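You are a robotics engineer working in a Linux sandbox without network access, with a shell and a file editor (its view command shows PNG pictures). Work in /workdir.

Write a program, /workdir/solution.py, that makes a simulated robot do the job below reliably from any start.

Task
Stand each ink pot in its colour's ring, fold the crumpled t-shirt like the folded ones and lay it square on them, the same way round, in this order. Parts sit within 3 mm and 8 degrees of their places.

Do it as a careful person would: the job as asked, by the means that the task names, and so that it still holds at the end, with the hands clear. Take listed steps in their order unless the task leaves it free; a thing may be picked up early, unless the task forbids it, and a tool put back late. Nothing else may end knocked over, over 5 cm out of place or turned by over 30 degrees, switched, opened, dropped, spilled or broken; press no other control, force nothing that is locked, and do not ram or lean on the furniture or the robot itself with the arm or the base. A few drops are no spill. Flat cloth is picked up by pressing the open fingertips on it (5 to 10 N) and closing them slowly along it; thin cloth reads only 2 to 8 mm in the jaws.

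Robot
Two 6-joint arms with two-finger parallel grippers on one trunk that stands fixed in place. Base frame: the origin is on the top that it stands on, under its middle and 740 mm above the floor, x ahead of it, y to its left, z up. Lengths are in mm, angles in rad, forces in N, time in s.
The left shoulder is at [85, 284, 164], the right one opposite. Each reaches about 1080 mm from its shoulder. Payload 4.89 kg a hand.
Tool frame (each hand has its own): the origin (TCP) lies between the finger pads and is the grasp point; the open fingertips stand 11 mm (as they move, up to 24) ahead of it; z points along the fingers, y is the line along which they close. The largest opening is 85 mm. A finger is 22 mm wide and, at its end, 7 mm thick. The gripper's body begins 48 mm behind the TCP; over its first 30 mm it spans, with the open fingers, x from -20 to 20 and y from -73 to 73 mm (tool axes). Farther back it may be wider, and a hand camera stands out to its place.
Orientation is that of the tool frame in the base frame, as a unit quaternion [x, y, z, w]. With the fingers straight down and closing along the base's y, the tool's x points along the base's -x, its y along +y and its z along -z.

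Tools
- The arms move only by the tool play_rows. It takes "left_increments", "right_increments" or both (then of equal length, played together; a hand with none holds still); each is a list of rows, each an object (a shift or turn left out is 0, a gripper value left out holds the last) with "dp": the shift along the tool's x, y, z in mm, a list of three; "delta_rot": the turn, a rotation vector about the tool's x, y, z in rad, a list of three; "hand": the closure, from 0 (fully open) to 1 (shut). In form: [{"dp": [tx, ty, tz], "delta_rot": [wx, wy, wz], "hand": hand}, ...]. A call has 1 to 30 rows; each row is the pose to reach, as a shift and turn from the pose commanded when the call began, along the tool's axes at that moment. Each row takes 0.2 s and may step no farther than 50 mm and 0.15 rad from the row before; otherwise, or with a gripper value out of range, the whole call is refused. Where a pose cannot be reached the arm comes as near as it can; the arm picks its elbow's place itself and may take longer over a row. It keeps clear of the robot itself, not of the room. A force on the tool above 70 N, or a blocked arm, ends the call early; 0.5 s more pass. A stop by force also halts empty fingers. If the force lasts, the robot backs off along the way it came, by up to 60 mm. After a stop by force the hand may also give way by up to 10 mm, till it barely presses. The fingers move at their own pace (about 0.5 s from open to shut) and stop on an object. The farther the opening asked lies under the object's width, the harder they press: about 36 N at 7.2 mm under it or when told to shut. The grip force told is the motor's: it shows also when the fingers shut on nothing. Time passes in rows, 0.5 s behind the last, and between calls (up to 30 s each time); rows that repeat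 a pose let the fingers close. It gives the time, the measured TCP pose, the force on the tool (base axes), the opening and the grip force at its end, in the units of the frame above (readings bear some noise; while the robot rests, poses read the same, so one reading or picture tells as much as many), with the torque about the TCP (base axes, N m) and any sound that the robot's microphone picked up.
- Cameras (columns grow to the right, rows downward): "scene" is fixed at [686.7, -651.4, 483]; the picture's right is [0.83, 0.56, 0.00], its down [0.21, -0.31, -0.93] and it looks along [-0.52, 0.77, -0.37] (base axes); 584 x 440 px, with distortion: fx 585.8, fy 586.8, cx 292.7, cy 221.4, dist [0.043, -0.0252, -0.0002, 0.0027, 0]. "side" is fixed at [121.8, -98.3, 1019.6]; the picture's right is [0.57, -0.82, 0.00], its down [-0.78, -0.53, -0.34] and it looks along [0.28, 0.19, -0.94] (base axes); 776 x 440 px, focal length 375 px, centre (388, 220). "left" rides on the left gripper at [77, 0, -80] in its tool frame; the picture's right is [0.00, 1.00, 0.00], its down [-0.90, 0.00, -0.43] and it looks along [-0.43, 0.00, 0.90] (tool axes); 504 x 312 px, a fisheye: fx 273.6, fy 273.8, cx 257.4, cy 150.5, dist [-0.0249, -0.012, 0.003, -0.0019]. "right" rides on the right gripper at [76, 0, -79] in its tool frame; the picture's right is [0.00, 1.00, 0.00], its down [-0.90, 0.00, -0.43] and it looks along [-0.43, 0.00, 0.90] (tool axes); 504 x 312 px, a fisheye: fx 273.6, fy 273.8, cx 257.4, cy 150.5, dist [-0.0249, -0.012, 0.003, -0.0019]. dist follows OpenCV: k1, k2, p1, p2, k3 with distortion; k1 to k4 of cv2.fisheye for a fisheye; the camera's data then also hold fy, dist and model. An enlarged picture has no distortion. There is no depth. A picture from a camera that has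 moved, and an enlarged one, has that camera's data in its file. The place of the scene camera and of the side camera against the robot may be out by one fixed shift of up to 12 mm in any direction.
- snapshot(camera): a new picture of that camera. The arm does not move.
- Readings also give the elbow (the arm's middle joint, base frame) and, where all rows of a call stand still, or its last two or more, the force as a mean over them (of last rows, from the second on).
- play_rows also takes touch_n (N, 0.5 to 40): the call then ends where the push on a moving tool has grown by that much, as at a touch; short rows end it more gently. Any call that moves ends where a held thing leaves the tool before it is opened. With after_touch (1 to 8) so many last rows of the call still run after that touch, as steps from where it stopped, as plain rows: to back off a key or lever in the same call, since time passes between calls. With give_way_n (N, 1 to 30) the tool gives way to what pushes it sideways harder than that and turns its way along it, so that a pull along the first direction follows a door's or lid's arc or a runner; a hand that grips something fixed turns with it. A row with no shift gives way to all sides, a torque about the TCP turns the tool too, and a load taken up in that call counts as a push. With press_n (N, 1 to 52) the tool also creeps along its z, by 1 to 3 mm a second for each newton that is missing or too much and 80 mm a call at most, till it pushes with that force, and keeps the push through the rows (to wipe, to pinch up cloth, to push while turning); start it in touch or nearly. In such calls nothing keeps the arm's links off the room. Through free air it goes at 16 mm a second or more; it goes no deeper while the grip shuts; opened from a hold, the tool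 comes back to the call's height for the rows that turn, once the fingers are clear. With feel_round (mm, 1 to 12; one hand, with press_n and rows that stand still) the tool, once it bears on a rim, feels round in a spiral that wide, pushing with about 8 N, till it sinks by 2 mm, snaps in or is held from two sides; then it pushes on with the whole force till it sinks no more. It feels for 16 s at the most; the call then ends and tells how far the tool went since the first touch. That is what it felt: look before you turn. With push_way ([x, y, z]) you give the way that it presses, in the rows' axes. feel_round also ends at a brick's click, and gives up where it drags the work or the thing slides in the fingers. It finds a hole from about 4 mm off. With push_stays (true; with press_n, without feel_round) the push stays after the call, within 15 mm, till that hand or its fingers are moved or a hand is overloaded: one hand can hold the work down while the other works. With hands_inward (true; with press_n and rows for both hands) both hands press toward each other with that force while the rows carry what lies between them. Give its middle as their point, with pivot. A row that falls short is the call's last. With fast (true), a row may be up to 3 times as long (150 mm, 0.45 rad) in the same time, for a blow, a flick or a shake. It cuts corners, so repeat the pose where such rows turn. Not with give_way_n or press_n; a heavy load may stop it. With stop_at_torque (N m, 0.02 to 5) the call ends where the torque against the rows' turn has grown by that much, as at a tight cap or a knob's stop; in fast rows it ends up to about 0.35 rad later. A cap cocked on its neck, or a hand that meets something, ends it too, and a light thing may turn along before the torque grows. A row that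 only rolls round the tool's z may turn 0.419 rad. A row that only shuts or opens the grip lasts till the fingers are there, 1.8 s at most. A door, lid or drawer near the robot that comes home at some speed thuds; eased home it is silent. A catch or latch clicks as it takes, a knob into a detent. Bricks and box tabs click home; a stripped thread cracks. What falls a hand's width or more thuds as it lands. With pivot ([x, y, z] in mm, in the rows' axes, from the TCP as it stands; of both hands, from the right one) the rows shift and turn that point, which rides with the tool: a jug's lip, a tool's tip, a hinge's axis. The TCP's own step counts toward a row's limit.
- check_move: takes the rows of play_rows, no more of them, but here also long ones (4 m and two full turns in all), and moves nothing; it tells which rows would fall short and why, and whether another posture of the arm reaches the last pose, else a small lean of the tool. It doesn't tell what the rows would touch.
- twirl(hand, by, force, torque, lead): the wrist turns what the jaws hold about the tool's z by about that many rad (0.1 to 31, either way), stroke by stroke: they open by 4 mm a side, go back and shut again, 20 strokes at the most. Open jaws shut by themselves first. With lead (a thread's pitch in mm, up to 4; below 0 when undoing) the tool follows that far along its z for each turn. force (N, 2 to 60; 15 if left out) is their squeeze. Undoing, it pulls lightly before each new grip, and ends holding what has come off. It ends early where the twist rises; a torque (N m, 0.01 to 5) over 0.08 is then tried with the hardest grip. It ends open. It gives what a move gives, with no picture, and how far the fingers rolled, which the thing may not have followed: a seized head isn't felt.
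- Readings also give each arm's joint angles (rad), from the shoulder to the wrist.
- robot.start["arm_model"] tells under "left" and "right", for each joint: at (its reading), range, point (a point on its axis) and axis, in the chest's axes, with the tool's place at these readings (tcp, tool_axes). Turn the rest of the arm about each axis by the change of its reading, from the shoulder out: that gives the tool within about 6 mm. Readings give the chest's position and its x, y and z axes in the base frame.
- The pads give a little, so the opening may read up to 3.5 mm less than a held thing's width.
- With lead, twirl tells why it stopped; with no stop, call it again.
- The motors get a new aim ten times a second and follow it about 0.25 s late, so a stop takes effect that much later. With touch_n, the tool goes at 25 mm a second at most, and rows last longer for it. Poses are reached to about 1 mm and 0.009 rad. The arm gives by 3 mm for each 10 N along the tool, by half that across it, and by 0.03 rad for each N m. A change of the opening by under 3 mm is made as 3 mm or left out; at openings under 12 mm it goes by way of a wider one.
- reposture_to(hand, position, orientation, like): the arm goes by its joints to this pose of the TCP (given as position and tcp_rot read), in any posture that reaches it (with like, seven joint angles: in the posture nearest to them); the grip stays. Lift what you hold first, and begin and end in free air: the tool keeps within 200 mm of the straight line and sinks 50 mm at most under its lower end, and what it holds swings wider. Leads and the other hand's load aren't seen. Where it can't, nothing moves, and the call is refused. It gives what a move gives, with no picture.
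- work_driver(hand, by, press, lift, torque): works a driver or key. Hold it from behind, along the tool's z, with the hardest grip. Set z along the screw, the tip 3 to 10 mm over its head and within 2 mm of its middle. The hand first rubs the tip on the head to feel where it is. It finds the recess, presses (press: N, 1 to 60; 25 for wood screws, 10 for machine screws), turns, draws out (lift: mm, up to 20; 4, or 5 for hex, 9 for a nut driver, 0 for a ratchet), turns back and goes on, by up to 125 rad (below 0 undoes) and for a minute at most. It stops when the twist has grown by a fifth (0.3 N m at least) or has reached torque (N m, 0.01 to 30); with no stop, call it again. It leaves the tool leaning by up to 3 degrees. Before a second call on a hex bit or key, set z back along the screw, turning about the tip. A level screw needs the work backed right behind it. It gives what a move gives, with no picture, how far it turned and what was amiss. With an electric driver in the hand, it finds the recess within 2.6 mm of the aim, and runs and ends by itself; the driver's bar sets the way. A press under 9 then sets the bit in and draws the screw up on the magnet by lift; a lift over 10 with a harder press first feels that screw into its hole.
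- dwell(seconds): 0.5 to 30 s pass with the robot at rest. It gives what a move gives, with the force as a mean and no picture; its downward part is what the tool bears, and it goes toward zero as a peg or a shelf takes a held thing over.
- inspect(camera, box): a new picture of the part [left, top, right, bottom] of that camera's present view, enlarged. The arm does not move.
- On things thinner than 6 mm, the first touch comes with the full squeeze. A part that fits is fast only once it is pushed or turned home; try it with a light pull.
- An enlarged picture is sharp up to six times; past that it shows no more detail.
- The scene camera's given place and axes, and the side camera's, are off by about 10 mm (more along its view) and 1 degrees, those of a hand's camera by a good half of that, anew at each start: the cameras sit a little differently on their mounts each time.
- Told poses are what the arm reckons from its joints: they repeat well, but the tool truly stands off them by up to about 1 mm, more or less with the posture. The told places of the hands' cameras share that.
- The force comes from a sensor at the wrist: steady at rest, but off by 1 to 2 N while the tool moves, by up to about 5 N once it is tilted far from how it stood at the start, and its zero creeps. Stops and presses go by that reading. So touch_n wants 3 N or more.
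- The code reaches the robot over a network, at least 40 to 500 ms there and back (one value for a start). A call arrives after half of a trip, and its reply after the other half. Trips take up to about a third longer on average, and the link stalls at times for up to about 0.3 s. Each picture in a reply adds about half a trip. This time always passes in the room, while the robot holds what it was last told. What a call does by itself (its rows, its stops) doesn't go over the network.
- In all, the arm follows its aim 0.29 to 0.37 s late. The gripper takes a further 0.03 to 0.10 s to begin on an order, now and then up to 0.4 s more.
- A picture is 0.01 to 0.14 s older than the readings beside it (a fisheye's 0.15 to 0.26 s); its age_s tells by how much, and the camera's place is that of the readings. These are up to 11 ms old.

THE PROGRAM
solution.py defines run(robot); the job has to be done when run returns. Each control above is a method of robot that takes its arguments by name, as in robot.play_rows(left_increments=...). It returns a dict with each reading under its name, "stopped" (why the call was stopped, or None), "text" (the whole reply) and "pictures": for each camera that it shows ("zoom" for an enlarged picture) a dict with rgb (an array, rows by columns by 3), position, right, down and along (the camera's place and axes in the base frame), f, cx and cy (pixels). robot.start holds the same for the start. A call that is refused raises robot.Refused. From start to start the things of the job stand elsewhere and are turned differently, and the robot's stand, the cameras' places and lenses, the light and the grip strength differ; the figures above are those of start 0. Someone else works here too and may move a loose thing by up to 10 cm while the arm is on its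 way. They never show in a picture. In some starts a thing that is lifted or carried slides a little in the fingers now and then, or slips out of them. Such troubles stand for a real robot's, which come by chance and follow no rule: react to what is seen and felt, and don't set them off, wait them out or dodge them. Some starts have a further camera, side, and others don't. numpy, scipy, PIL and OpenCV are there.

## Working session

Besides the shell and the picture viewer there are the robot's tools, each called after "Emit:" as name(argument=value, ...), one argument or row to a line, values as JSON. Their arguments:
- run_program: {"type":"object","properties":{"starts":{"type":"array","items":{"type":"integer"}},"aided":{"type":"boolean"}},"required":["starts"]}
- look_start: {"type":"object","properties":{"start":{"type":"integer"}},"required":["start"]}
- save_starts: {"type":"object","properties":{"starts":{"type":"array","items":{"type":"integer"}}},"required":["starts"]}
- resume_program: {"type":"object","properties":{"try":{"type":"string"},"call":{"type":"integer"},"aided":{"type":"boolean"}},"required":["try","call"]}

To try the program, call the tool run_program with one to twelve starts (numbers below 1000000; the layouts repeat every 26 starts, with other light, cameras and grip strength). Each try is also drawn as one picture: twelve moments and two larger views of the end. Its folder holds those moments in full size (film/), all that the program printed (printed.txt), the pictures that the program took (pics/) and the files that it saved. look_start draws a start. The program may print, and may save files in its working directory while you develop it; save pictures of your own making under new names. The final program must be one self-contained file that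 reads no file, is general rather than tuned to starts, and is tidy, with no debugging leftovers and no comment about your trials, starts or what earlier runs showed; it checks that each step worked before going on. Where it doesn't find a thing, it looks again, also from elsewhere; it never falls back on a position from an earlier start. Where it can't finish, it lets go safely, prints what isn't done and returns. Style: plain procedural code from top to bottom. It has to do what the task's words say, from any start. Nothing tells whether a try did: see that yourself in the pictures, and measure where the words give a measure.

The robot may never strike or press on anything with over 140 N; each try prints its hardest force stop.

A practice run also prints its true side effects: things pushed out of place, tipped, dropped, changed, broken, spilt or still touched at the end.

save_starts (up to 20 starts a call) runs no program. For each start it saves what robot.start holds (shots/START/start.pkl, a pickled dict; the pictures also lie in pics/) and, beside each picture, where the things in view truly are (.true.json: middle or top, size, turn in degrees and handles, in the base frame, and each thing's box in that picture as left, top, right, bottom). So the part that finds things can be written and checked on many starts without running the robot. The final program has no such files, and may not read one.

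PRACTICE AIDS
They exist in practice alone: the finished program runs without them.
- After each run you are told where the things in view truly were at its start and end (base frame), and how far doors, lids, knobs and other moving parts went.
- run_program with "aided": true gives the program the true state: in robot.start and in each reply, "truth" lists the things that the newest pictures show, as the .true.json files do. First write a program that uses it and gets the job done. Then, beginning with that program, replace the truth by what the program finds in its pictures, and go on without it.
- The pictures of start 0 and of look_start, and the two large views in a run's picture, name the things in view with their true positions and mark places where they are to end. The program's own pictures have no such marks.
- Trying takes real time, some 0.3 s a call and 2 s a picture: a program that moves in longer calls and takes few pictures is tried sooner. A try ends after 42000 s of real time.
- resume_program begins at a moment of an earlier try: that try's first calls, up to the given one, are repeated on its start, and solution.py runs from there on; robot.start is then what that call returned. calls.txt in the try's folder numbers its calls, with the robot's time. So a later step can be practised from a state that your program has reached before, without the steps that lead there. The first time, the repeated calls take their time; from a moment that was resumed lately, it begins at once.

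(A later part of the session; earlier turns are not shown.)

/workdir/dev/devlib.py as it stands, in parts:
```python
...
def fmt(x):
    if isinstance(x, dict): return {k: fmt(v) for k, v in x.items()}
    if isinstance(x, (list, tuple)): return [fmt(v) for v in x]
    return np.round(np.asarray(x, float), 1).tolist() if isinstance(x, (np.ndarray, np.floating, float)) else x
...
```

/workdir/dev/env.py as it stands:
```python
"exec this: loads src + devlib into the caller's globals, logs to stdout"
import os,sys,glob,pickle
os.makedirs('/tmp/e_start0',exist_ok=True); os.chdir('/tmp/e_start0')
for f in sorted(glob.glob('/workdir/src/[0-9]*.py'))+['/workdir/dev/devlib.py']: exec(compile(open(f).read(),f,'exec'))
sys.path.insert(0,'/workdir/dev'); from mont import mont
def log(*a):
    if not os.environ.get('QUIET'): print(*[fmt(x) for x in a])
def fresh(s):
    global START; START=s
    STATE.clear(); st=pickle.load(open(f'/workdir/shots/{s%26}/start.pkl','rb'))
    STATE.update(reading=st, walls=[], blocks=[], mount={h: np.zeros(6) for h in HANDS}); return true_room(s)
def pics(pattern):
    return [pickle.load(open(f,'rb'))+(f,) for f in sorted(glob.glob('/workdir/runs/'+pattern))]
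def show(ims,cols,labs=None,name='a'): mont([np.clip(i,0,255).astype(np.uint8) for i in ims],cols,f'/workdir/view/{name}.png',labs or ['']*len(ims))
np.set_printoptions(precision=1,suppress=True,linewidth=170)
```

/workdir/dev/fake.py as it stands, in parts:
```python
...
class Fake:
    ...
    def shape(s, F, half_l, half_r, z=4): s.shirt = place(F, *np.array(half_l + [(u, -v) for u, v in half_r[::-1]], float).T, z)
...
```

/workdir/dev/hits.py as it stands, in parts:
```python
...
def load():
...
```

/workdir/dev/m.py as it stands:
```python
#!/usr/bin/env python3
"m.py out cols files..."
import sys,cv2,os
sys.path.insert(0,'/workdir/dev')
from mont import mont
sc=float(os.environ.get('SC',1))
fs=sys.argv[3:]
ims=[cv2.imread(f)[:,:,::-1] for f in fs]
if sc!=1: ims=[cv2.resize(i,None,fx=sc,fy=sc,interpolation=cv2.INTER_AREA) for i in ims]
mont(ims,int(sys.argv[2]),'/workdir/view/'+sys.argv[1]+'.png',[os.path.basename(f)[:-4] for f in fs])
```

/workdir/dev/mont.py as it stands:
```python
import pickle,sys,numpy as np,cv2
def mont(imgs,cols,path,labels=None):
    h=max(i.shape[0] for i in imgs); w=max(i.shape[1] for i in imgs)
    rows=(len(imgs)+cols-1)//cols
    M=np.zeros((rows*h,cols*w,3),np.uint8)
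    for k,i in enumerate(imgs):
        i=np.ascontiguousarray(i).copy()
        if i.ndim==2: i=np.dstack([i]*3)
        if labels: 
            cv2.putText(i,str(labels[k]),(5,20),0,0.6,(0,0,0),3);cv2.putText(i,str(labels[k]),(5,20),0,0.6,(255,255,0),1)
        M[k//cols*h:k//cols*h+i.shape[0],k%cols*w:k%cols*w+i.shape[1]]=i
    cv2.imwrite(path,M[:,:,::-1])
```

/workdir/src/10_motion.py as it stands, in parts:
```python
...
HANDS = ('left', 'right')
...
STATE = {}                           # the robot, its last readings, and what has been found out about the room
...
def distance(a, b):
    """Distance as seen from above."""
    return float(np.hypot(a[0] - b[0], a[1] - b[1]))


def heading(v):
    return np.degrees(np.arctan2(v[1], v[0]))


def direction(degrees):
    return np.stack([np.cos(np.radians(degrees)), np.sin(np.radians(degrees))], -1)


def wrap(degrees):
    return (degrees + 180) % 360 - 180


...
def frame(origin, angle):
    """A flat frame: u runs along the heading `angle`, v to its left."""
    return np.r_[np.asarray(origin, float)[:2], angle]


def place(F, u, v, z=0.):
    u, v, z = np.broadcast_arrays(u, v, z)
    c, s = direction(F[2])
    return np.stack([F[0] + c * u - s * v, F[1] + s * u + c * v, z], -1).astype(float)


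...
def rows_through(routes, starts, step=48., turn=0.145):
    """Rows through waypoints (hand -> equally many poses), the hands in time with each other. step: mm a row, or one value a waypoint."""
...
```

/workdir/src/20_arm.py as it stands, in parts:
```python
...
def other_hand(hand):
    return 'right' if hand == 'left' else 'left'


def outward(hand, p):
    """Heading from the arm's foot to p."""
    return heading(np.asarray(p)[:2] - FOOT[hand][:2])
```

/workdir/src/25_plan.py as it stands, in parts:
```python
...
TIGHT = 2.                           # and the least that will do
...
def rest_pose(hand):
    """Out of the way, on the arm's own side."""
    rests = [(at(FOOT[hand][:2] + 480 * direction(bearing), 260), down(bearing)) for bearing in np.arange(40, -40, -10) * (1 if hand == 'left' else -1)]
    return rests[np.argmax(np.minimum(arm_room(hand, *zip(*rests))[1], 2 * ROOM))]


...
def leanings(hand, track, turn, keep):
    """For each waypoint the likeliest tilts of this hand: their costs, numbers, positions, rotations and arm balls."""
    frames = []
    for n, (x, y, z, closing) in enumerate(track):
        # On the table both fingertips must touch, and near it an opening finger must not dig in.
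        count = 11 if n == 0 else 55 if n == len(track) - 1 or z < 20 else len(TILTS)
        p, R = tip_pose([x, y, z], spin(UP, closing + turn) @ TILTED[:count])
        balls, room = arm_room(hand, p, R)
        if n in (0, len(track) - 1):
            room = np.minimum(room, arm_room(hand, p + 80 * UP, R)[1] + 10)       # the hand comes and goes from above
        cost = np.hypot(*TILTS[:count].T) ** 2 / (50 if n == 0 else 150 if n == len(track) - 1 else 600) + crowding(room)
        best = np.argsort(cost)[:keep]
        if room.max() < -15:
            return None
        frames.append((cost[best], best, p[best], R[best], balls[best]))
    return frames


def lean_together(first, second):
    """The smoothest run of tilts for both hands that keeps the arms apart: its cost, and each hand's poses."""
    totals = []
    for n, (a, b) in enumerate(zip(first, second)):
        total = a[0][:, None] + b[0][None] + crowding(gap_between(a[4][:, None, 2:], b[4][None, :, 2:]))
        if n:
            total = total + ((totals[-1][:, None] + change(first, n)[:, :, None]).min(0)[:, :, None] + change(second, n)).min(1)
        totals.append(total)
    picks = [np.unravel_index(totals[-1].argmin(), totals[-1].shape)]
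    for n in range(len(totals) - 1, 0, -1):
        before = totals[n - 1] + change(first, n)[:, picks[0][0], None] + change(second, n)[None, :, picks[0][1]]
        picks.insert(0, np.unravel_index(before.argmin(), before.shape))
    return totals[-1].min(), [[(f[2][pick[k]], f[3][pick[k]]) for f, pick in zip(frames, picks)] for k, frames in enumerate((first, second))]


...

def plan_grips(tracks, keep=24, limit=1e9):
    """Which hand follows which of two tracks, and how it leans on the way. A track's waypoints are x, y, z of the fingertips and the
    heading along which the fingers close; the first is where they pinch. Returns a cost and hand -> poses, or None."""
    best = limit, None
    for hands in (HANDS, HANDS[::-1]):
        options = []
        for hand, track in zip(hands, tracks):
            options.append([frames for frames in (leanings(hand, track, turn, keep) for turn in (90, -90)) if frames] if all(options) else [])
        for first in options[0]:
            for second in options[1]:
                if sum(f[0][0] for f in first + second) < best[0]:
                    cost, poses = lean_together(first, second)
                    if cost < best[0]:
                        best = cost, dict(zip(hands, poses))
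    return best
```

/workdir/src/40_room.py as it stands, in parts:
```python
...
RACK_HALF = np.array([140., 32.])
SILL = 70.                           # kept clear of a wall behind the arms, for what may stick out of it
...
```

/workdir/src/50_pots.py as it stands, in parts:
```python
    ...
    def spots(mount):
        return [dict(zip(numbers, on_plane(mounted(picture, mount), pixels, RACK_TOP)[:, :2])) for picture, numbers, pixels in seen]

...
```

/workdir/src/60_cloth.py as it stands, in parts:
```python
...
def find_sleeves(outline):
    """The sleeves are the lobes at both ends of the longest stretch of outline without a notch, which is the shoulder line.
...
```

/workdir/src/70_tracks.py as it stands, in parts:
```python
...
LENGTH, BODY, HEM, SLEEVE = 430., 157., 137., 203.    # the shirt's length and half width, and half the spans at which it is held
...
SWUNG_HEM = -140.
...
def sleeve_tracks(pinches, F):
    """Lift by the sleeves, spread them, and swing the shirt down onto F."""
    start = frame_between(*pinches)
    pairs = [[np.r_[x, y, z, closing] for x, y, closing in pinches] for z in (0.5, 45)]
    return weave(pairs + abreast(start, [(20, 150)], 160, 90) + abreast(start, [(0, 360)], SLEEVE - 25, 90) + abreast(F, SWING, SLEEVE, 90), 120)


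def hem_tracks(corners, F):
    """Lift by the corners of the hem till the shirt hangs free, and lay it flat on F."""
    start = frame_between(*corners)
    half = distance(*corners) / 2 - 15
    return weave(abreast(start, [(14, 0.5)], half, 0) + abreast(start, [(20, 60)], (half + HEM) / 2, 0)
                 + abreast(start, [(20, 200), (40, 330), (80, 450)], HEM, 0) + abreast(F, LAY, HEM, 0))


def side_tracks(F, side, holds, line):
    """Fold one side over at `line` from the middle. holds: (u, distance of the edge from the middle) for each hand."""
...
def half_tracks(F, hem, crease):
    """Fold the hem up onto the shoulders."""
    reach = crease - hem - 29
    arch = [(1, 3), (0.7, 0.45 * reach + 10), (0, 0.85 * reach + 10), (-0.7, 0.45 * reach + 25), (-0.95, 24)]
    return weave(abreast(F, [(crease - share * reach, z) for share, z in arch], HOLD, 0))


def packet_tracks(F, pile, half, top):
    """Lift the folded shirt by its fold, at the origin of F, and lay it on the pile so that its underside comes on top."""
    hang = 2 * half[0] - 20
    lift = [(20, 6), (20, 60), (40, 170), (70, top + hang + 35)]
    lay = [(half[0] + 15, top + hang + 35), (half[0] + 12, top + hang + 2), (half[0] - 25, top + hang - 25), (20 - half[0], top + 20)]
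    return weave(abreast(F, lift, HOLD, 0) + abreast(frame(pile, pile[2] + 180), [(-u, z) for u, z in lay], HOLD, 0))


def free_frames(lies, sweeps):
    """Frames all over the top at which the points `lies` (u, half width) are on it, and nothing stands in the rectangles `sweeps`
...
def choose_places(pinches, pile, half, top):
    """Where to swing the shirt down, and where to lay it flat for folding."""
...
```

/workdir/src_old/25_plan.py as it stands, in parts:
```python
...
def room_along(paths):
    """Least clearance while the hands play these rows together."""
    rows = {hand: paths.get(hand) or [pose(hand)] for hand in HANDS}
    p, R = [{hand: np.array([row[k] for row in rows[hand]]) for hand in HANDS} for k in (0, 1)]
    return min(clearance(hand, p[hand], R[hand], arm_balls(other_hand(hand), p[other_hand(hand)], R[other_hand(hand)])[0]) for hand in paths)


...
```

```bash
cd /workdir; python3 - <<'E'
s=open('src/25_plan.py').read()
s=s.replace("""    for hands in (HANDS, HANDS[::-1]):
        options = []
""","""    for hands in (HANDS, HANDS[::-1]):
        if any(crossed({hand: track[n] for hand, track in zip(hands, tracks)}) for n in (0, -1)):
            continue
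        options = []
""")
s=s.replace('''def plan_grips(''','''def crossed(spots):
    """Whether the arms would have to reach across each other, which they cannot do from apart."""
    return all(side * wrap(outward(hand, spots[hand]) - outward(hand, spots[other_hand(hand)])) < 0 for hand, side in zip(HANDS, (1, -1)))


def plan_grips(''')
s=s.replace("a[4][:, None, 2:], b[4][None, :, 2:]","a[4][:, None], b[4][None]").replace("balls[best]))","balls[best, SHOULDER_BALLS:]))").replace("room.max() < -15","room.max() < TIGHT - 5")
open('src/25_plan.py','w').write(s)
E
cat > dev/places.py <<'E'
exec(open('/workdir/dev/env.py').read())
import json, multiprocessing as mp, io, contextlib
def setup(n):
    T=fresh(n); U,V=direction(T[2]),direction(T[2]+90); STATE['walls'][1]=(-U,-U@place(T,-235+SILL,0)[:2])
    STATE['edges']=[(U,U@place(T,571,0)[:2]),(V,V@place(T,0,828)[:2]),(-U,-U@place(T,-235,0)[:2])]
    pile=frame(place(T,362,615),T[2]+181); half=np.array([109.,91]); STATE['rack']=frame(place(T,377,-175),T[2])
    STATE['blocks']=[(STATE['rack'],RACK_HALF,54.),(pile,half,42.)]
    TT={}
    for f in glob.glob(f'/workdir/shots/{n}/pics/*.true.json'):
        for t in json.load(open(f))['things']: TT[t['name']]=t
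    t=TT['crumpled cream t-shirt']; oc=np.array(t['own_corners'])
    out=place(frame(t['centre'],heading(oc[3]-oc[2])),*np.load('/workdir/dev/heap.npy').T)[:,:2]
    STATE['reading']=dict(STATE['reading'])
    for h in HANDS: p,R=rest_pose(h); STATE['reading'][h+'_position']=p; STATE['reading'][h+'_tcp_rot']=Rotation.from_matrix(R).as_quat()
    out=np.vstack([np.linspace(a,b,4)[:-1] for a,b in zip(out,np.roll(out,-1,0))]) if len(out)<200 else out
    return find_sleeves(out),pile,half
def rooms(tracks):
    c,plan=plan_grips(tracks)
    if plan is None: return None
    return int(c),int(room_along(rows_through(plan,{h:p[0] for h,p in plan.items()})))
def one(n):
    os.environ['QUIET']='1'; t0=time.time(); pinches,pile,half=setup(n)
    try: swung,flat=choose_places(pinches,pile,half,42.)
    except GiveUp as e: return n,'GIVEUP'
    t1=time.time()-t0; hem=[place(swung,SWUNG_HEM,s*152)[:2] for s in (1,-1)]; holds=[(20-215,152),(110,192)]
    return n,fmt(swung),fmt(flat),[rooms(t) for t in (sleeve_tracks(pinches,swung),hem_tracks(hem,flat),side_tracks(flat,1,holds,91),side_tracks(flat,-1,holds,91),half_tracks(flat,-215,0),packet_tracks(flat,pile,half,42.))],int(t1)
if __name__=='__main__':
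    with mp.Pool(2) as pool:
        for r in pool.imap(one,list(map(int,sys.argv[1:]))): print(*r,flush=True)
E
export OMP_NUM_THREADS=1; time python3 dev/places.py 0 4 6 17 19 3 5 22 23 25 9 1
```

```text
0 [415.0, 95.0, 0.0] [325.0, 170.0, 50.0] [(29, 32), (93, 23), (109, 18), (0, 41), (100, 24), (152, 28)] 12
4 [385.0, 290.0, -10.0] [325.0, 170.0, 50.0] [(8, 27), (74, 23), (109, 18), (0, 41), (100, 24), (152, 28)] 12
6 [415.0, 155.0, 0.0] [325.0, 170.0, 50.0] [(46, 31), (99, 23), (109, 18), (0, 41), (100, 24), (152, 28)] 12
17 [415.0, 95.0, 0.0] [325.0, 170.0, 50.0] [(195, 13), (93, 23), (109, 18), (0, 41), (100, 24), (152, 28)] 12
19 [385.0, 290.0, -10.0] [325.0, 170.0, 50.0] [(1, 27), (74, 23), (109, 18), (0, 41), (100, 24), (152, 28)] 11
3 [370.0, 65.0, 0.0] [280.0, 95.0, -80.0] [(38, 33), (164, 23), (5, 56), (637, 9), (341, 2), (112, 28)] 9
5 [370.0, 170.0, 0.0] [280.0, 170.0, 20.0] [(33, 29), (154, 24), (401, -16), (7, 31), (429, 3), (154, 25)] 8
22 [310.0, 155.0, 0.0] [235.0, 200.0, 30.0] [(48, 21), (507, 4), (311, 5), (11, 29), (540, 9), (438, 9)] 4
23 [415.0, 5.0, 0.0] [325.0, 80.0, 40.0] [(19, 31), (60, 30), (50, 22), (7, 52), (74, 29), (82, 28)] 13
25 [370.0, 170.0, 0.0] [280.0, 170.0, 20.0] [(110, 19), (154, 24), (401, -16), (7, 31), (429, 3), (154, 25)] 8
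9 [490.0, 155.0, -50.0] [460.0, 200.0, -80.0] [(0, 34), (17, 29), (0, 47), (227, 13), (54, 26), (380, 0)] 24
1 GIVEUP
real	1m21.352s
user	2m31.838s
sys	0m0.128s
```

```bash
cd /workdir; cat > dev/brute.py <<'E'
__name__='x'; exec(open('/workdir/dev/places.py').read()); __name__='__main__'
def go(n):
    os.environ['QUIET']='1'; t0=time.time(); pinches,pile,half=setup(n); end=215
    frames = free_frames([(-end, BODY + 10), (end - 90, SLEEVE), (end, 70)], [(-end - 15, end + 50, BODY + 20), (30, end + 30, SLEEVE + 15)])
    holds=[(20-215,152),(110,192)]; res=[]; tried=[]; lim=1500
    for F in frames:
        if any(distance(F,o)+2.5*abs(wrap(F[2]-o[2]))<24 for o in tried): continue
        tried.append(F); cs=[]
        for t in (side_tracks(F,1,holds,91),side_tracks(F,-1,holds,91),half_tracks(F,-215,0),packet_tracks(F,pile,half,42.),hem_tracks([place(F,SWUNG_HEM,s*152)[:2] for s in (1,-1)],F)):
            cs.append(plan_grips(t,8,lim-sum(cs))[0])
            if sum(cs)>=lim: break
        else: res.append((int(sum(cs)),fmt(F),[int(c) for c in cs]))
    return n,len(frames),len(tried),int(time.time()-t0),sorted(res)[:10]
import multiprocessing as mp
with mp.Pool(2) as pool:
    for r in pool.imap(go,list(map(int,sys.argv[1:]))): print(*r[:4]); [print('  ',*x) for x in r[4]]
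E
export OMP_NUM_THREADS=1; time python3 dev/brute.py 0 5 22 3
```

```text
0 361 126 27
   704 [325.0, 170.0, 40.0] [225, 0, 149, 169, 160]
   714 [310.0, 185.0, 50.0] [132, 0, 208, 193, 180]
   747 [325.0, 155.0, 50.0] [101, 1, 351, 180, 111]
   749 [295.0, 155.0, 40.0] [158, 3, 230, 169, 187]
   817 [325.0, 140.0, 40.0] [98, 9, 433, 161, 114]
   907 [355.0, 155.0, -100.0] [0, 237, 330, 280, 59]
   910 [355.0, 200.0, -90.0] [0, 231, 410, 196, 72]
   956 [280.0, 185.0, 40.0] [196, 0, 316, 232, 210]
   1001 [355.0, 140.0, 90.0] [202, 0, 127, 633, 37]
   1009 [280.0, 185.0, 50.0] [312, 0, 214, 273, 208]
5 124 46 8
   730 [280.0, 125.0, 40.0] [178, 11, 167, 197, 175]
   1104 [265.0, 140.0, 30.0] [345, 8, 358, 184, 206]
   1138 [280.0, 110.0, 30.0] [211, 8, 537, 170, 210]
   1296 [280.0, 170.0, 20.0] [402, 7, 445, 176, 265]
   1420 [265.0, 140.0, 20.0] [392, 17, 499, 171, 338]
22 2 1 0
3 137 50 9
   1467 [265.0, 65.0, -50.0] [38, 278, 780, 242, 128]
real	0m28.239s
user	0m45.643s
sys	0m0.137s
```

```bash
cd /workdir; ls runs/030_start23/my/*_o.jpg runs/030_start23/film/; SC=0.75 python3 dev/m.py view/a.png 3 $(ls runs/030_start23/my/*{swung,flat,side,packet,end}.png | sort); grep -n "TRUTH" runs/030_start23/log.txt | cut -c1-420; sed -n '/KEPT at call/,$p' runs/030_start23/log.txt | grep "^  #\|^plan" | cut -c1-210
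```

```text
runs/030_start23/my/036_pile_o.jpg
runs/030_start23/my/037_heap_o.jpg
runs/030_start23/my/040_swung_o.jpg
runs/030_start23/my/042_flat_o.jpg
runs/030_start23/my/044_side_o.jpg
runs/030_start23/my/046_side_o.jpg
runs/030_start23/my/048_packet_o.jpg
runs/030_start23/my/050_end_o.jpg

runs/030_start23/film/:
00_0s.png
01_23s.png
02_42s.png
03_72s.png
04_94s.png
05_112s.png
06_145s.png
07_192s.png
08_226s.png
09_302s.png
10_356s.png
11_417s.png
308: TRUTH {'centre': [381, 141, 21], 'top_z': 67.0, 'own_corners': [[419, 124, 2], [436, 142, 2], [394, 237, 1], [463, 31, 2]], 'lies_open': 0.3, 'neck': [370, 94, 1]}
314: TRUTH {'centre': [381, 141, 21], 'top_z': 67.0, 'own_corners': [[419, 124, 2], [436, 142, 2], [394, 237, 1], [463, 31, 2]], 'lies_open': 0.3, 'neck': [370, 94, 1]}
367: TRUTH {'centre': [347, 83, 7], 'top_z': 36.0, 'own_corners': [[473, -94, 13], [200, -92, 9], [140, 168, 8], [569, 176, 1]], 'lies_open': 0.6, 'neck': [356, 60, 6]}
385: TRUTH {'centre': [356, 58, 5], 'top_z': 33.0, 'own_corners': [[525, -139, 12], [243, -175, 4], [154, 113, 1], [485, 153, 1]], 'lies_open': 0.9, 'neck': [333, 256, 2]}
404: TRUTH {'centre': [374, 57, 7], 'top_z': 47.0, 'own_corners': [[521, -148, 10], [318, -178, 16], [304, 126, 26], [485, 151, 1]], 'lies_open': 0.7, 'neck': [328, 251, 2]}
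423: TRUTH {'centre': [359, 55, 8], 'top_z': 47.0, 'own_corners': [[392, -158, 13], [333, -177, 16], [317, 126, 27], [414, 173, 20]], 'lies_open': 0.5, 'neck': [341, 252, 2]}
446: TRUTH {'centre': [353, 144, 15], 'top_z': 50.0, 'own_corners': [[362, 257, 11], [299, 213, 35], [318, 128, 23], [414, 166, 16]], 'lies_open': 0.2, 'neck': [346, 242, 2]}
467: TRUTH {'centre': [376, 513, 56], 'top_z': 81.0, 'own_corners': [[285, 469, 53], [272, 601, 50], [342, 549, 46], [343, 449, 57]], 'lies_open': 0.3, 'neck': [264, 510, 43]}
plan 44.2 {'left': [[387, 241, 24, 0, 0], [164, 166, 34, -28, 9]], 'right': [[434, 23, 24, 0, 0], [558, 170, 36, 0, 0]]}
  #105 t=259.5 real=1146 rows=19  l:[386, 241, 74] e=1 F=[0.3, -0.9, 1.0] w=48.4 r:[433, 23, 76] e=2 F=[0.0, 0.0, 0.6] w=48.4  
  #107 t=262.3 real=1241 rows=5  l:[388, 241, 27] e=1 F=[0.5, -2.1, 4.8] w=5.6 r:[434, 23, 28] e=2 F=[-0.1, 1.6, 5.6] w=4.3  
  #108 t=267.8 real=1499 rows=23  l:[170, 154, 396] e=1 F=[0.8, -0.6, 0.2] w=5.3 r:[557, 158, 398] e=4 F=[-1.2, -0.3, 0.5] w=4.3  
  #110 t=270.6 real=1602 rows=8 {'fast': True} l:[164, 168, 35] e=1 F=[1.1, -1.3, 0.8] w=5.3 r:[560, 169, 36] e=2 F=[-1.4, -0.4, 1.2] w=4.3  
  #111 t=271.8 real=1643 rows=1  l:[163, 168, 34] e=1 F=[-1.0, -1.5, 1.5] w=45.0 r:[560, 170, 37] e=1 F=[-0.1, 0.0, 0.7] w=45.0  
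  #112 t=272.8 real=1668 rows=1  l:[163, 168, 70] e=1 F=[-0.3, -1.6, 0.1] w=45.3 r:[560, 170, 71] e=0 F=[-0.2, 0.4, 0.1] w=45.0  
  #113 t=278.6 real=1712 rows=24  l:[356, 0, 436] e=3 F=[0.6, 0.0, 0.5] w=85.2 r:[430, -728, 261] e=2 F=[0.2, 0.1, 0.7] w=45.0  
plan 21.6 {'right': [[210, -86, 26, -10, 0], [262, -164, 40, -19, -3]], 'left': [[480, -94, 24, 0, 0], [524, -118, 38, 0, 0]]}
  #115 t=286.3 real=1744 rows=30  l:[480, -93, 75] e=1 F=[-0.7, -1.3, 0.4] w=33.5 r:[212, -86, 74] e=3 F=[-0.3, 0.5, 0.5] w=33.5  
  #117 t=289.1 real=1803 rows=5  r:[210, -86, 29] e=1 F=[-0.6, 0.0, 2.1] w=2.5 l:[481, -94, 26] e=1 F=[0.7, 0.0, 2.3] w=3.7  
  #118 t=296.8 real=2008 rows=39  r:[205, 115, 313] e=1 F=[0.1, 0.3, 0.2] w=2.5 l:[475, 162, 314] e=1 F=[1.1, 0.0, 0.0] w=3.7  
  #119 t=299.6 real=2077 rows=39  r:[261, -165, 41] e=1 F=[-0.9, 0.1, 0.4] w=2.5 l:[524, -118, 38] e=1 F=[-0.3, -0.9, 1.0] w=3.7  
  #120 t=300.8 real=2104 rows=1  l:[524, -118, 38] e=0 F=[-0.1, -1.3, 1.0] w=40.9 r:[261, -165, 41] e=0 F=[-1.0, 0.1, 0.2] w=40.3  
  #121 t=301.8 real=2125 rows=1  l:[525, -118, 74] e=1 F=[0.3, -0.5, 0.5] w=40.3 r:[261, -165, 77] e=1 F=[-0.9, 0.0, 0.0] w=40.3  
  #122 t=305.9 real=2141 rows=15  l:[365, 3, 449] e=2 F=[0.1, -1.0, 0.0] w=85.2 r:[428, -729, 260] e=0 F=[0.1, 0.6, 0.5] w=40.3  
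plan 42.8 {'right': [[240, -162, 27, 2, -19], [319, -156, 40, 1, -10]], 'left': [[156, 103, 27, -2, 19], [332, 129, 40, -1, 10]]}
  #124 t=311.7 real=2168 rows=18  l:[158, 101, 76] e=2 F=[0.2, -1.4, 0.0] w=34.4 r:[240, -162, 78] e=1 F=[-0.3, -0.4, -0.2] w=34.4  
  #126 t=313.9 real=2207 rows=5  r:[240, -161, 28] e=1 F=[-0.2, -0.3, 1.0] w=2.5 l:[157, 102, 31] e=3 F=[1.1, -0.1, 6.9] w=3.1  
  #127 t=316.7 real=2294 rows=10  r:[319, -157, 40] e=1 F=[-0.7, 0.2, 0.2] w=2.5 l:[332, 129, 38] e=1 F=[-0.4, -1.1, 2.0] w=3.1  
  #128 t=317.9 real=2323 rows=1  l:[331, 129, 38] e=1 F=[0.4, -1.3, 1.4] w=34.1 r:[319, -157, 40] e=0 F=[-0.6, -0.1, 0.2] w=34.4  
  #129 t=319.0 real=2346 rows=1  l:[331, 130, 72] e=1 F=[0.9, -0.6, 0.6] w=34.1 r:[319, -157, 74] e=1 F=[-0.1, -0.1, -0.4] w=34.4  
  #130 t=324.5 real=2378 rows=19  l:[365, 2, 449] e=1 F=[0.4, -0.5, 0.8] w=85.2 r:[429, -728, 260] e=2 F=[-0.1, 0.1, 0.3] w=34.4  
plan 0.0 {'right': [[524, -135, 24, 0, 0], [399, -143, 38, 0, 0]], 'left': [[507, 192, 24, 0, 0], [374, 183, 38, 0, 0]]}
  #132 t=329.7 real=2401 rows=15  l:[507, 191, 75] e=1 F=[-0.1, -1.1, 1.0] w=33.5 r:[524, -137, 74] e=2 F=[0.2, 0.1, 0.4] w=34.4  
  #134 t=332.6 real=2460 rows=5  r:[524, -135, 27] e=1 F=[-0.5, 0.0, 3.0] w=2.8 l:[507, 192, 27] e=1 F=[-0.8, -1.3, 6.9] w=3.7  
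  #135 t=335.0 real=2542 rows=8  r:[398, -144, 38] e=1 F=[0.0, 0.4, 0.6] w=2.8 l:[374, 184, 37] e=1 F=[1.0, -0.2, 0.9] w=3.7  
  #136 t=336.2 real=2579 rows=1  l:[374, 184, 37] e=0 F=[0.8, -0.1, 0.3] w=34.4 r:[398, -144, 38] e=0 F=[-0.2, 0.2, 0.3] w=33.5  
  #137 t=337.3 real=2606 rows=1  l:[374, 184, 72] e=1 F=[0.0, -0.9, 0.1] w=34.4 r:[399, -144, 73] e=1 F=[-0.1, -0.1, 0.1] w=33.5  
  #138 t=342.1 real=2628 rows=15  l:[347, -3, 448] e=1 F=[0.4, -0.6, 0.2] w=85.2 r:[429, -728, 258] e=2 F=[0.0, 0.3, 0.7] w=33.5  
plan 20.9 {'right': [[317, -149, 27, 0, 0], [281, 220, 50, 10, 1]], 'left': [[445, -138, 29, -19, -2], [409, 225, 49, -11, 14]]}
  #140 t=350.5 real=2659 rows=53  l:[542, 484, 255] e=2 F=[0.5, -0.2, 0.4] w=37.5 r:[315, -149, 77] e=3 F=[0.0, 0.3, 0.5] w=37.5  
  #141 t=355.9 real=2677 rows=53  l:[446, -139, 83] e=3 F=[0.2, -1.1, 0.5] w=37.5 r:[317, -150, 78] e=1 F=[-0.5, -0.1, 0.3] w=37.5  
  #143 t=357.6 real=2695 rows=2  r:[318, -149, 39] e=0 F=[-0.1, 0.4, 0.5] w=37.5 l:[445, -138, 41] e=0 F=[-0.1, -0.6, 1.3] w=37.5  
  #144 t=360.8 real=2797 rows=5 {'press_n': 7.0} r:[318, -149, 29] e=9 F=[-1.0, -0.3, 7.0] w=3.7 l:[441, -138, 30] e=13 F=[0.5, -0.8, 6.0] w=2.5  
  #145 t=365.1 real=2938 rows=17  r:[281, 220, 47] e=2 F=[0.6, -0.1, 0.8] w=3.7 l:[408, 225, 46] e=3 F=[-0.2, -0.6, 1.7] w=2.5  
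  #146 t=366.6 real=2982 rows=1  l:[408, 225, 46] e=0 F=[0.0, 0.1, 1.6] w=38.4 r:[281, 220, 47] e=0 F=[0.5, 0.0, 0.4] w=38.4  
  #147 t=367.6 real=3006 rows=1  l:[408, 225, 81] e=0 F=[0.3, -1.2, -0.2] w=38.4 r:[281, 220, 83] e=1 F=[0.1, 0.4, 0.2] w=38.4  
  #148 t=375.5 real=3043 rows=64  l:[534, 502, 260] e=2 F=[-0.1, -1.8, 0.9] w=85.2 r:[440, 114, 139] e=2 F=[0.3, 0.3, 0.2] w=38.4  
  #149 t=383.2 real=3063 rows=64  l:[464, 206, 274] e=1 F=[0.4, -0.6, 0.5] w=85.2 r:[425, -729, 261] e=3 F=[-0.3, 0.2, 0.1] w=38.4  
  #150 t=384.9 real=3068 rows=64  l:[355, 105, 281] e=1 F=[-0.4, -1.2, 0.3] w=85.2 r:[427, -729, 260] e=1 F=[-0.2, 0.0, 0.3] w=38.4  
plan 70.1 {'left': [[300, 66, 30, 0, 0], [459, 575, 85, -15, 0]], 'right': [[428, 70, 32, -19, -1], [455, 447, 88, 0, 19]]}
  #152 t=392.4 real=3093 rows=29  l:[301, 66, 80] e=1 F=[0.2, 0.0, 0.4] w=48.0 r:[426, 70, 82] e=2 F=[-0.7, -0.2, 0.4] w=48.4  
  #154 t=394.0 real=3111 rows=2  l:[300, 66, 41] e=1 F=[0.8, -0.6, 0.7] w=48.0 r:[429, 70, 45] e=1 F=[-0.9, -0.2, 0.9] w=48.4  
  #155 t=397.5 real=3246 rows=5 {'press_n': 7.0} l:[300, 66, 33] e=8 F=[1.8, -0.2, 5.4] w=5.6 r:[425, 70, 34] e=12 F=[-0.4, 0.3, 7.0] w=7.8  
  #156 t=404.3 real=3484 rows=36  l:[284, 573, 235] e=4 F=[0.3, -1.2, 0.2] w=4.3 r:[279, 445, 236] e=6 F=[0.5, 1.1, 1.2] w=6.5  
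  #157 t=407.2 real=3588 rows=36  l:[458, 575, 86] e=1 F=[-0.5, -2.1, 1.2] w=4.3 r:[455, 446, 88] e=1 F=[-0.1, 1.8, 1.5] w=6.5  
  #158 t=408.4 real=3620 rows=1  l:[459, 576, 86] e=0 F=[-0.2, -0.9, 0.9] w=47.7 r:[455, 446, 88] e=0 F=[0.2, 0.5, 1.2] w=47.7  
  #159 t=409.4 real=3641 rows=1  l:[459, 575, 121] e=0 F=[0.4, -1.0, 0.5] w=47.7 r:[455, 446, 123] e=0 F=[0.2, 0.7, 0.8] w=47.7  
  #160 t=416.3 real=3660 rows=30  l:[413, 515, 280] e=1 F=[0.7, -0.3, 0.3] w=85.2 r:[427, -729, 256] e=4 F=[0.1, 0.3, 0.4] w=47.7  
```

View /workdir/view/a.png

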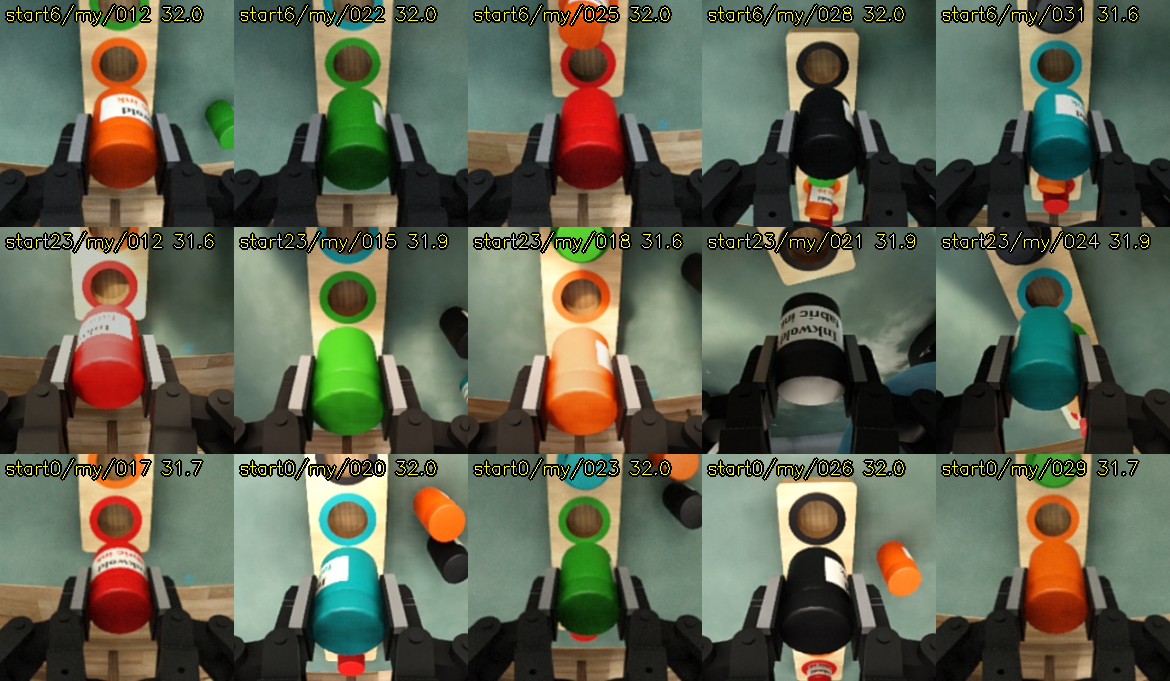

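```bash
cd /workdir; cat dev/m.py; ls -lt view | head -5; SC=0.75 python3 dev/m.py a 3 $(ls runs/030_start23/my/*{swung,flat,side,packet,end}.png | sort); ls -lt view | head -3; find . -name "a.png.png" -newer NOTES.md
```

```text
#!/usr/bin/env python3
"m.py out cols files..."
import sys,cv2,os
sys.path.insert(0,'/workdir/dev')
from mont import mont
sc=float(os.environ.get('SC',1))
fs=sys.argv[3:]
ims=[cv2.imread(f)[:,:,::-1] for f in fs]
if sc!=1: ims=[cv2.resize(i,None,fx=sc,fy=sc,interpolation=cv2.INTER_AREA) for i in ims]
mont(ims,int(sys.argv[2]),'/workdir/view/'+sys.argv[1]+'.png',[os.path.basename(f)[:-4] for f in fs])
total 25440
-rw-r--r-- 1 agent agent 1170591 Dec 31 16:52 a.png
-rw-r--r-- 1 agent agent  305818 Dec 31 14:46 b.png
-rw-r--r-- 1 agent agent  231375 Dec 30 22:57 c.png
-rw-r--r-- 1 agent agent   66179 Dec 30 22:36 a.jpg
total 26064
-rw-r--r-- 1 agent agent 1809510 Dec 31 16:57 a.png
-rw-r--r-- 1 agent agent  305818 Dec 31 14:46 b.png
```

View /workdir/view/a.png

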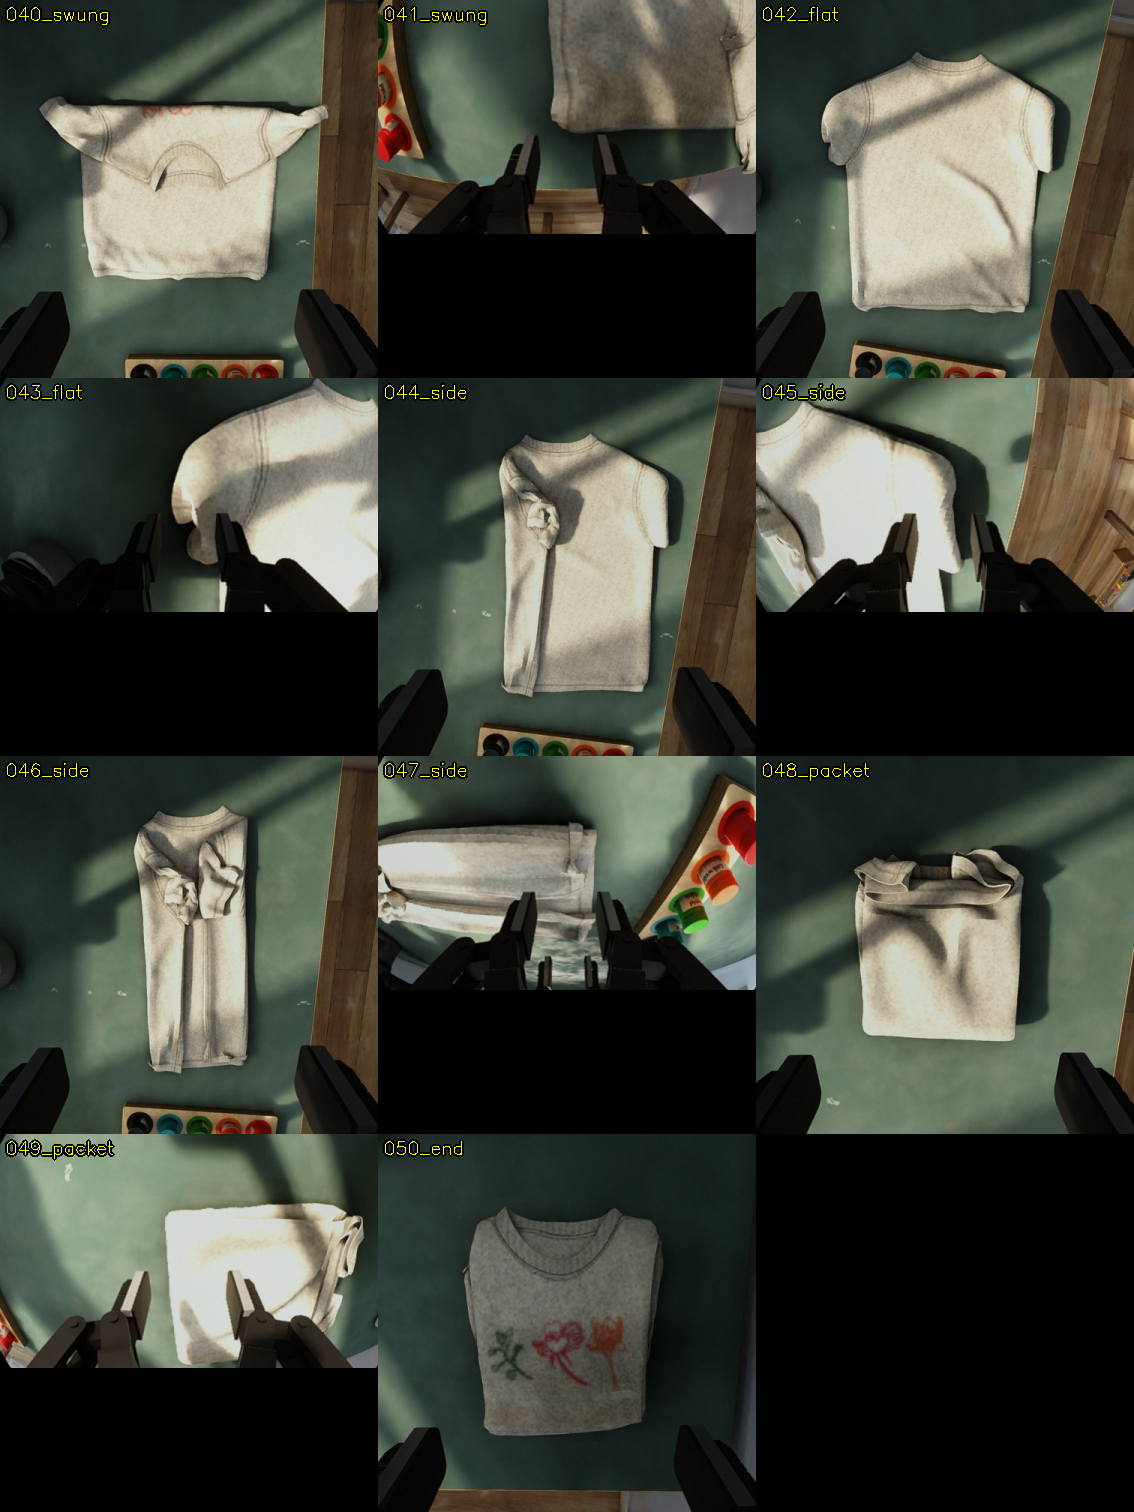

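```bash
cd /workdir; rm -f view/view/* 2>/dev/null; grep -B12 -A3 "held thing" runs/019_start79/log.txt | cut -c1-260; grep -n "moved?" runs/030_*/log.txt; grep -B3 -A3 "held thing" runs/006_start{6,17}/log.txt | cut -c1-200
```

```text
  #65 t=54.3 real=225 rows=2  l:[525, -69, 126] err=71.5 F=[0.3, 0.3, -0.7] w=55.2 g=0.1  
  #67 t=55.4 real=231 rows=8  l:[525, -70, 126] err=110.1 F=[0.2, 0.2, -0.7] w=55.2 g=0.1  
  #68 t=56.9 real=237 rows=3  l:[525, -70, 126] err=110.1 F=[0.1, 0.3, -0.6] w=37.2 g=0.0  
  #69 t=57.8 real=240 rows=6  l:[525, -70, 126] err=149.8 F=[0.1, 0.2, -0.6] w=37.2 g=0.0  
held off [32.5, -63.7, -100.7]
  #71 t=59.2 real=245 rows=2  l:[525, -70, 126] err=0.7 F=[0.4, -0.1, -0.6] w=50.4 g=0.0  
  #73 t=60.3 real=249 rows=9  l:[516, -43, 142] err=388.3 F=[-3.0, -5.7, -3.3] w=50.4 g=0.0 r:[613, -52, 262] err=187.0 F=[3.8, 4.9, 1.7] w=85.1 g=0.2  
heap TRUTH open 0.29 top 67.0 {'centre': [393, 237, 21], 'own_corners': [[435, 238, 3], [442, 261, 2], [363, 328, 1], [515, 174, 2]], 'neck': [404, 188, 1]} {}
plan 2.3 {'left': [[354, 334, 25, 0, 0], [312, 375, 34, 0, 0]], 'right': [[469, 171, 25, 0, 0], [312, -35, 34, 0, 0]]}
   travel room -12.3
  #75 t=61.7 real=257 rows=10  l:[517, -37, 142] err=410.1 F=[-0.4, -0.3, -0.7] w=50.4 g=0.0 r:[604, -35, 248] err=301.2 F=[0.4, 0.4, -0.6] w=85.1 g=0.0  
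  #76 t=65.8 real=394 rows=14  l:[356, 335, 32] err=6.4 F=[3.6, -3.0, 17.2] w=9.9 g=13.4 r:[469, 171, 28] err=2.1 F=[-1.2, 2.9, 6.1] w=2.0 g=21.0  
  #77 t=67.8 real=467 rows=12  l:[386, 348, 158] err=240.5 F=[0.5, 0.2, -1.0] w=0.0 g=0.1 r:[397, 4, 161] err=239.6 F=[0.5, 0.4, -0.9] w=1.5 g=21.2 stopped in row 7 (left hand): the held thing left the tool; the commanded pose is now the  
  #78 t=70.3 real=532 rows=8 {'fast': True} l:[312, 375, 34] err=0.5 F=[-0.1, 0.1, -0.1] w=0.0 g=0.1 r:[312, -36, 34] err=0.6 F=[0.2, 0.2, 1.1] w=1.5 g=20.1  
  #79 t=71.7 real=570 rows=1  l:[312, 375, 34] err=0.3 F=[0.2, -0.4, -0.2] w=45.5 g=0.0 r:[312, -36, 34] err=0.2 F=[-0.1, 0.6, 0.6] w=45.5 g=0.1  
   travel room 112.0
runs/030_start17/log.txt:265:   moved? 0.0 of 4428.0
runs/030_start23/log.txt:357:   moved? 0.0 of 8833.5
runs/030_start23/log.txt:375:   moved? 0.0 of 7917.8
runs/030_start23/log.txt:395:   moved? 0.0 of 5928.8
runs/030_start23/log.txt:414:   moved? 0.0 of 7976.2
runs/030_start23/log.txt:434:   moved? 0.0 of 11097.0
runs/030_start23/log.txt:456:   moved? 0.0 of 9220.5
runs/030_start6/log.txt:358:   moved? 0.0 of 5411.2
runs/030_start6/log.txt:376:   moved? 2616.8 of 10755.0
runs/006_start6/log.txt-  #12 t=34.4 real=166 rows=3  r:[377, -175, 125] err=0.3 F=[0.6, -0.2, -0.3] w=50.4 g=0.1  
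runs/006_start6/log.txt-pot orange (np.float64(129.88554589603092), 'right', 0, 0, np.float64(70.03570517957252), np.float64(91.0))
runs/006_start6/log.txt-  #13 t=36.8 real=176 rows=5  r:[432, 43, 125] err=0.8 F=[0.3, -0.6, -0.1] w=55.6 g=0.0  
runs/006_start6/log.txt:  #14 t=40.1 real=190 rows=13  r:[433, -31, 125] err=152.4 F=[0.7, 0.0, -0.2] w=0.0 g=18.5 stopped in row 8 (right hand): the held thing left the tool; the commanded pose is no
runs/006_start6/log.txt-  #15 t=48.0 real=225 rows=21 {'touch_n': 6} r:[432, -175, 40] err=0.5 F=[0.8, -0.2, 0.7] w=0.0 g=19.3  
runs/006_start6/log.txt-  #16 t=49.8 real=234 rows=3  r:[432, -175, 125] err=0.4 F=[0.5, 0.1, -0.1] w=50.0 g=0.0  
runs/006_start6/log.txt-pot red (np.float64(130.69176690854067), 'right', 0, 0, np.float64(140.91131963046828), np.float64(91.0))
--
runs/006_start17/log.txt-pot green (np.float64(128.54268741695898), 'right', 0, 0, np.float64(134.05968819895114), 87.99350635659934)
runs/006_start17/log.txt-  #10 t=29.2 real=125 rows=15  l:[540, 420, 300] err=0.7 F=[0.0, 0.2, 0.0] w=50.4 g=0.0  
runs/006_start17/log.txt-  #11 t=32.7 real=138 rows=12  r:[263, 7, 124] err=0.6 F=[0.6, -0.2, 0.0] w=55.2 g=0.1  
runs/006_start17/log.txt:  #12 t=39.8 real=173 rows=13  r:[269, -3, 124] err=209.3 F=[0.1, -0.6, 0.0] w=0.0 g=21.0 stopped in row 7 (right hand): the held thing left the tool; the commanded pose is no
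runs/006_start17/log.txt-  #13 t=49.5 real=219 rows=28 {'touch_n': 6} r:[377, -175, 40] err=0.6 F=[-0.4, -0.3, 0.7] w=0.0 g=20.0  
runs/006_start17/log.txt-  #14 t=51.0 real=226 rows=3  r:[377, -176, 125] err=0.7 F=[0.4, -0.2, -0.1] w=49.9 g=0.0  
runs/006_start17/log.txt-pot orange (np.float64(124.25707266765001), 'right', 75, 0, np.float64(51.550647974511804), np.float64(91.0))
```

```bash
cd /workdir; ls runs/030_start6/my | grep png | tail -6; SC=0.75 python3 dev/m.py a 3 $(ls runs/030_start6/my/*{heap,hang,swung}.png runs/030_start17/my/*heap.png | sort)
```

```text
043_pile.png
044_heap.png
045_heap.png
046_hang.png
047_swung.png
048_swung.png
```

View /workdir/view/a.png

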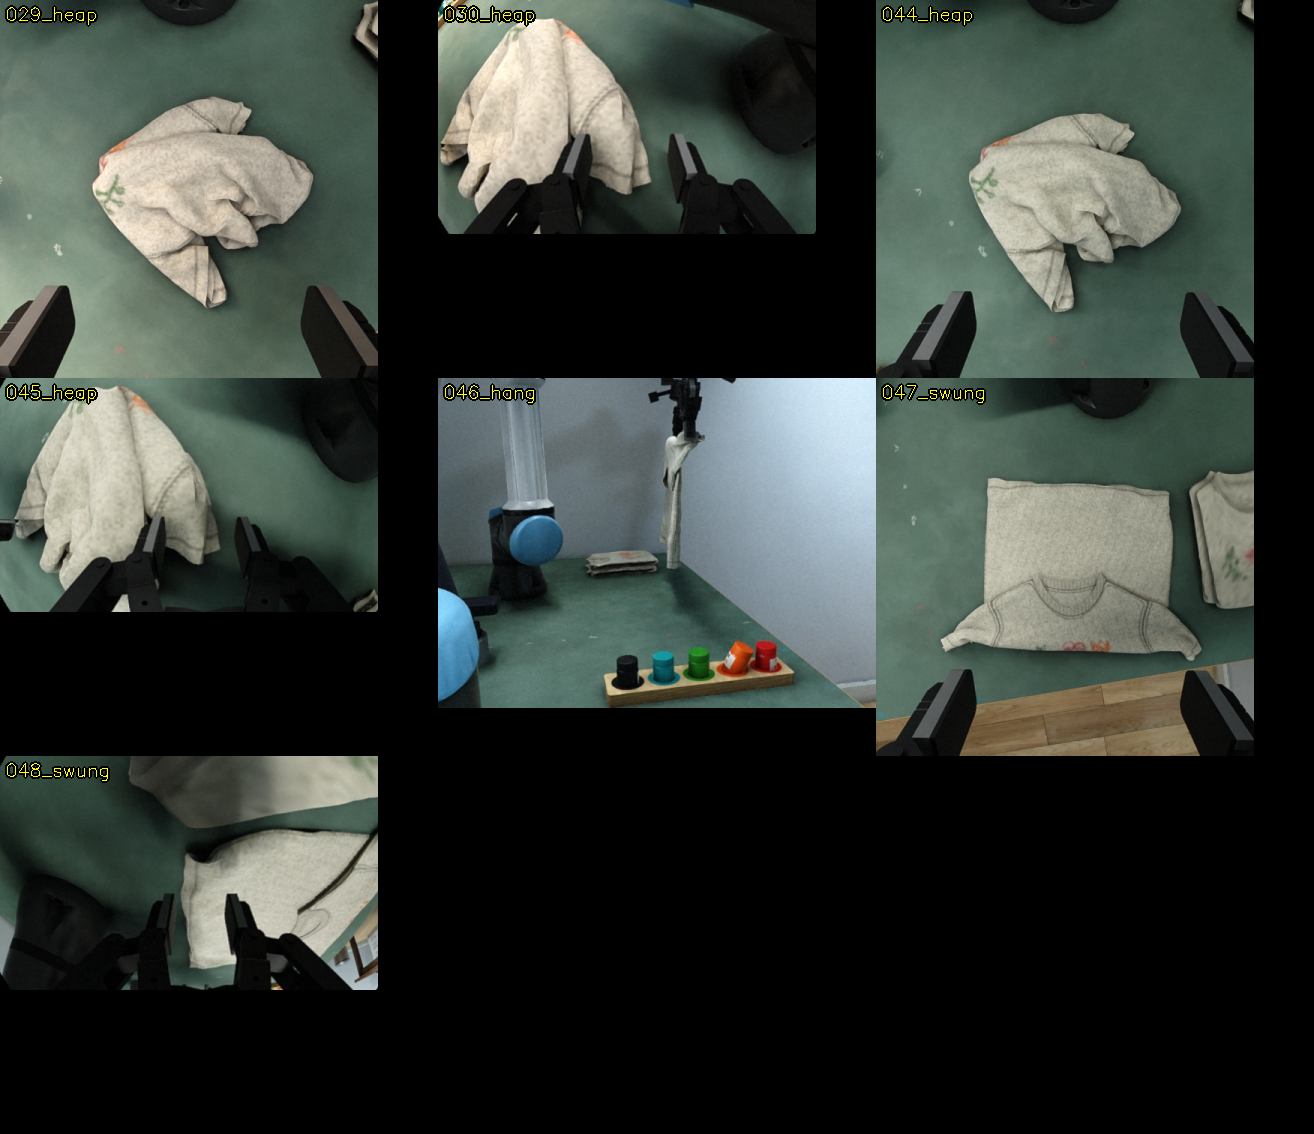

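```bash
cd /workdir; python3 - <<'E'
import cv2
im=cv2.imread('runs/030_start23/film.png'); print(im.shape)
a=cv2.imread('runs/030_start23/film/11_417s.png'); print(a.shape)
h=im.shape[0]
cv2.imwrite('view/a.png',im[int(h*.55):])
E
```

```text
(1000, 1280, 3)
(400, 640, 3)
```

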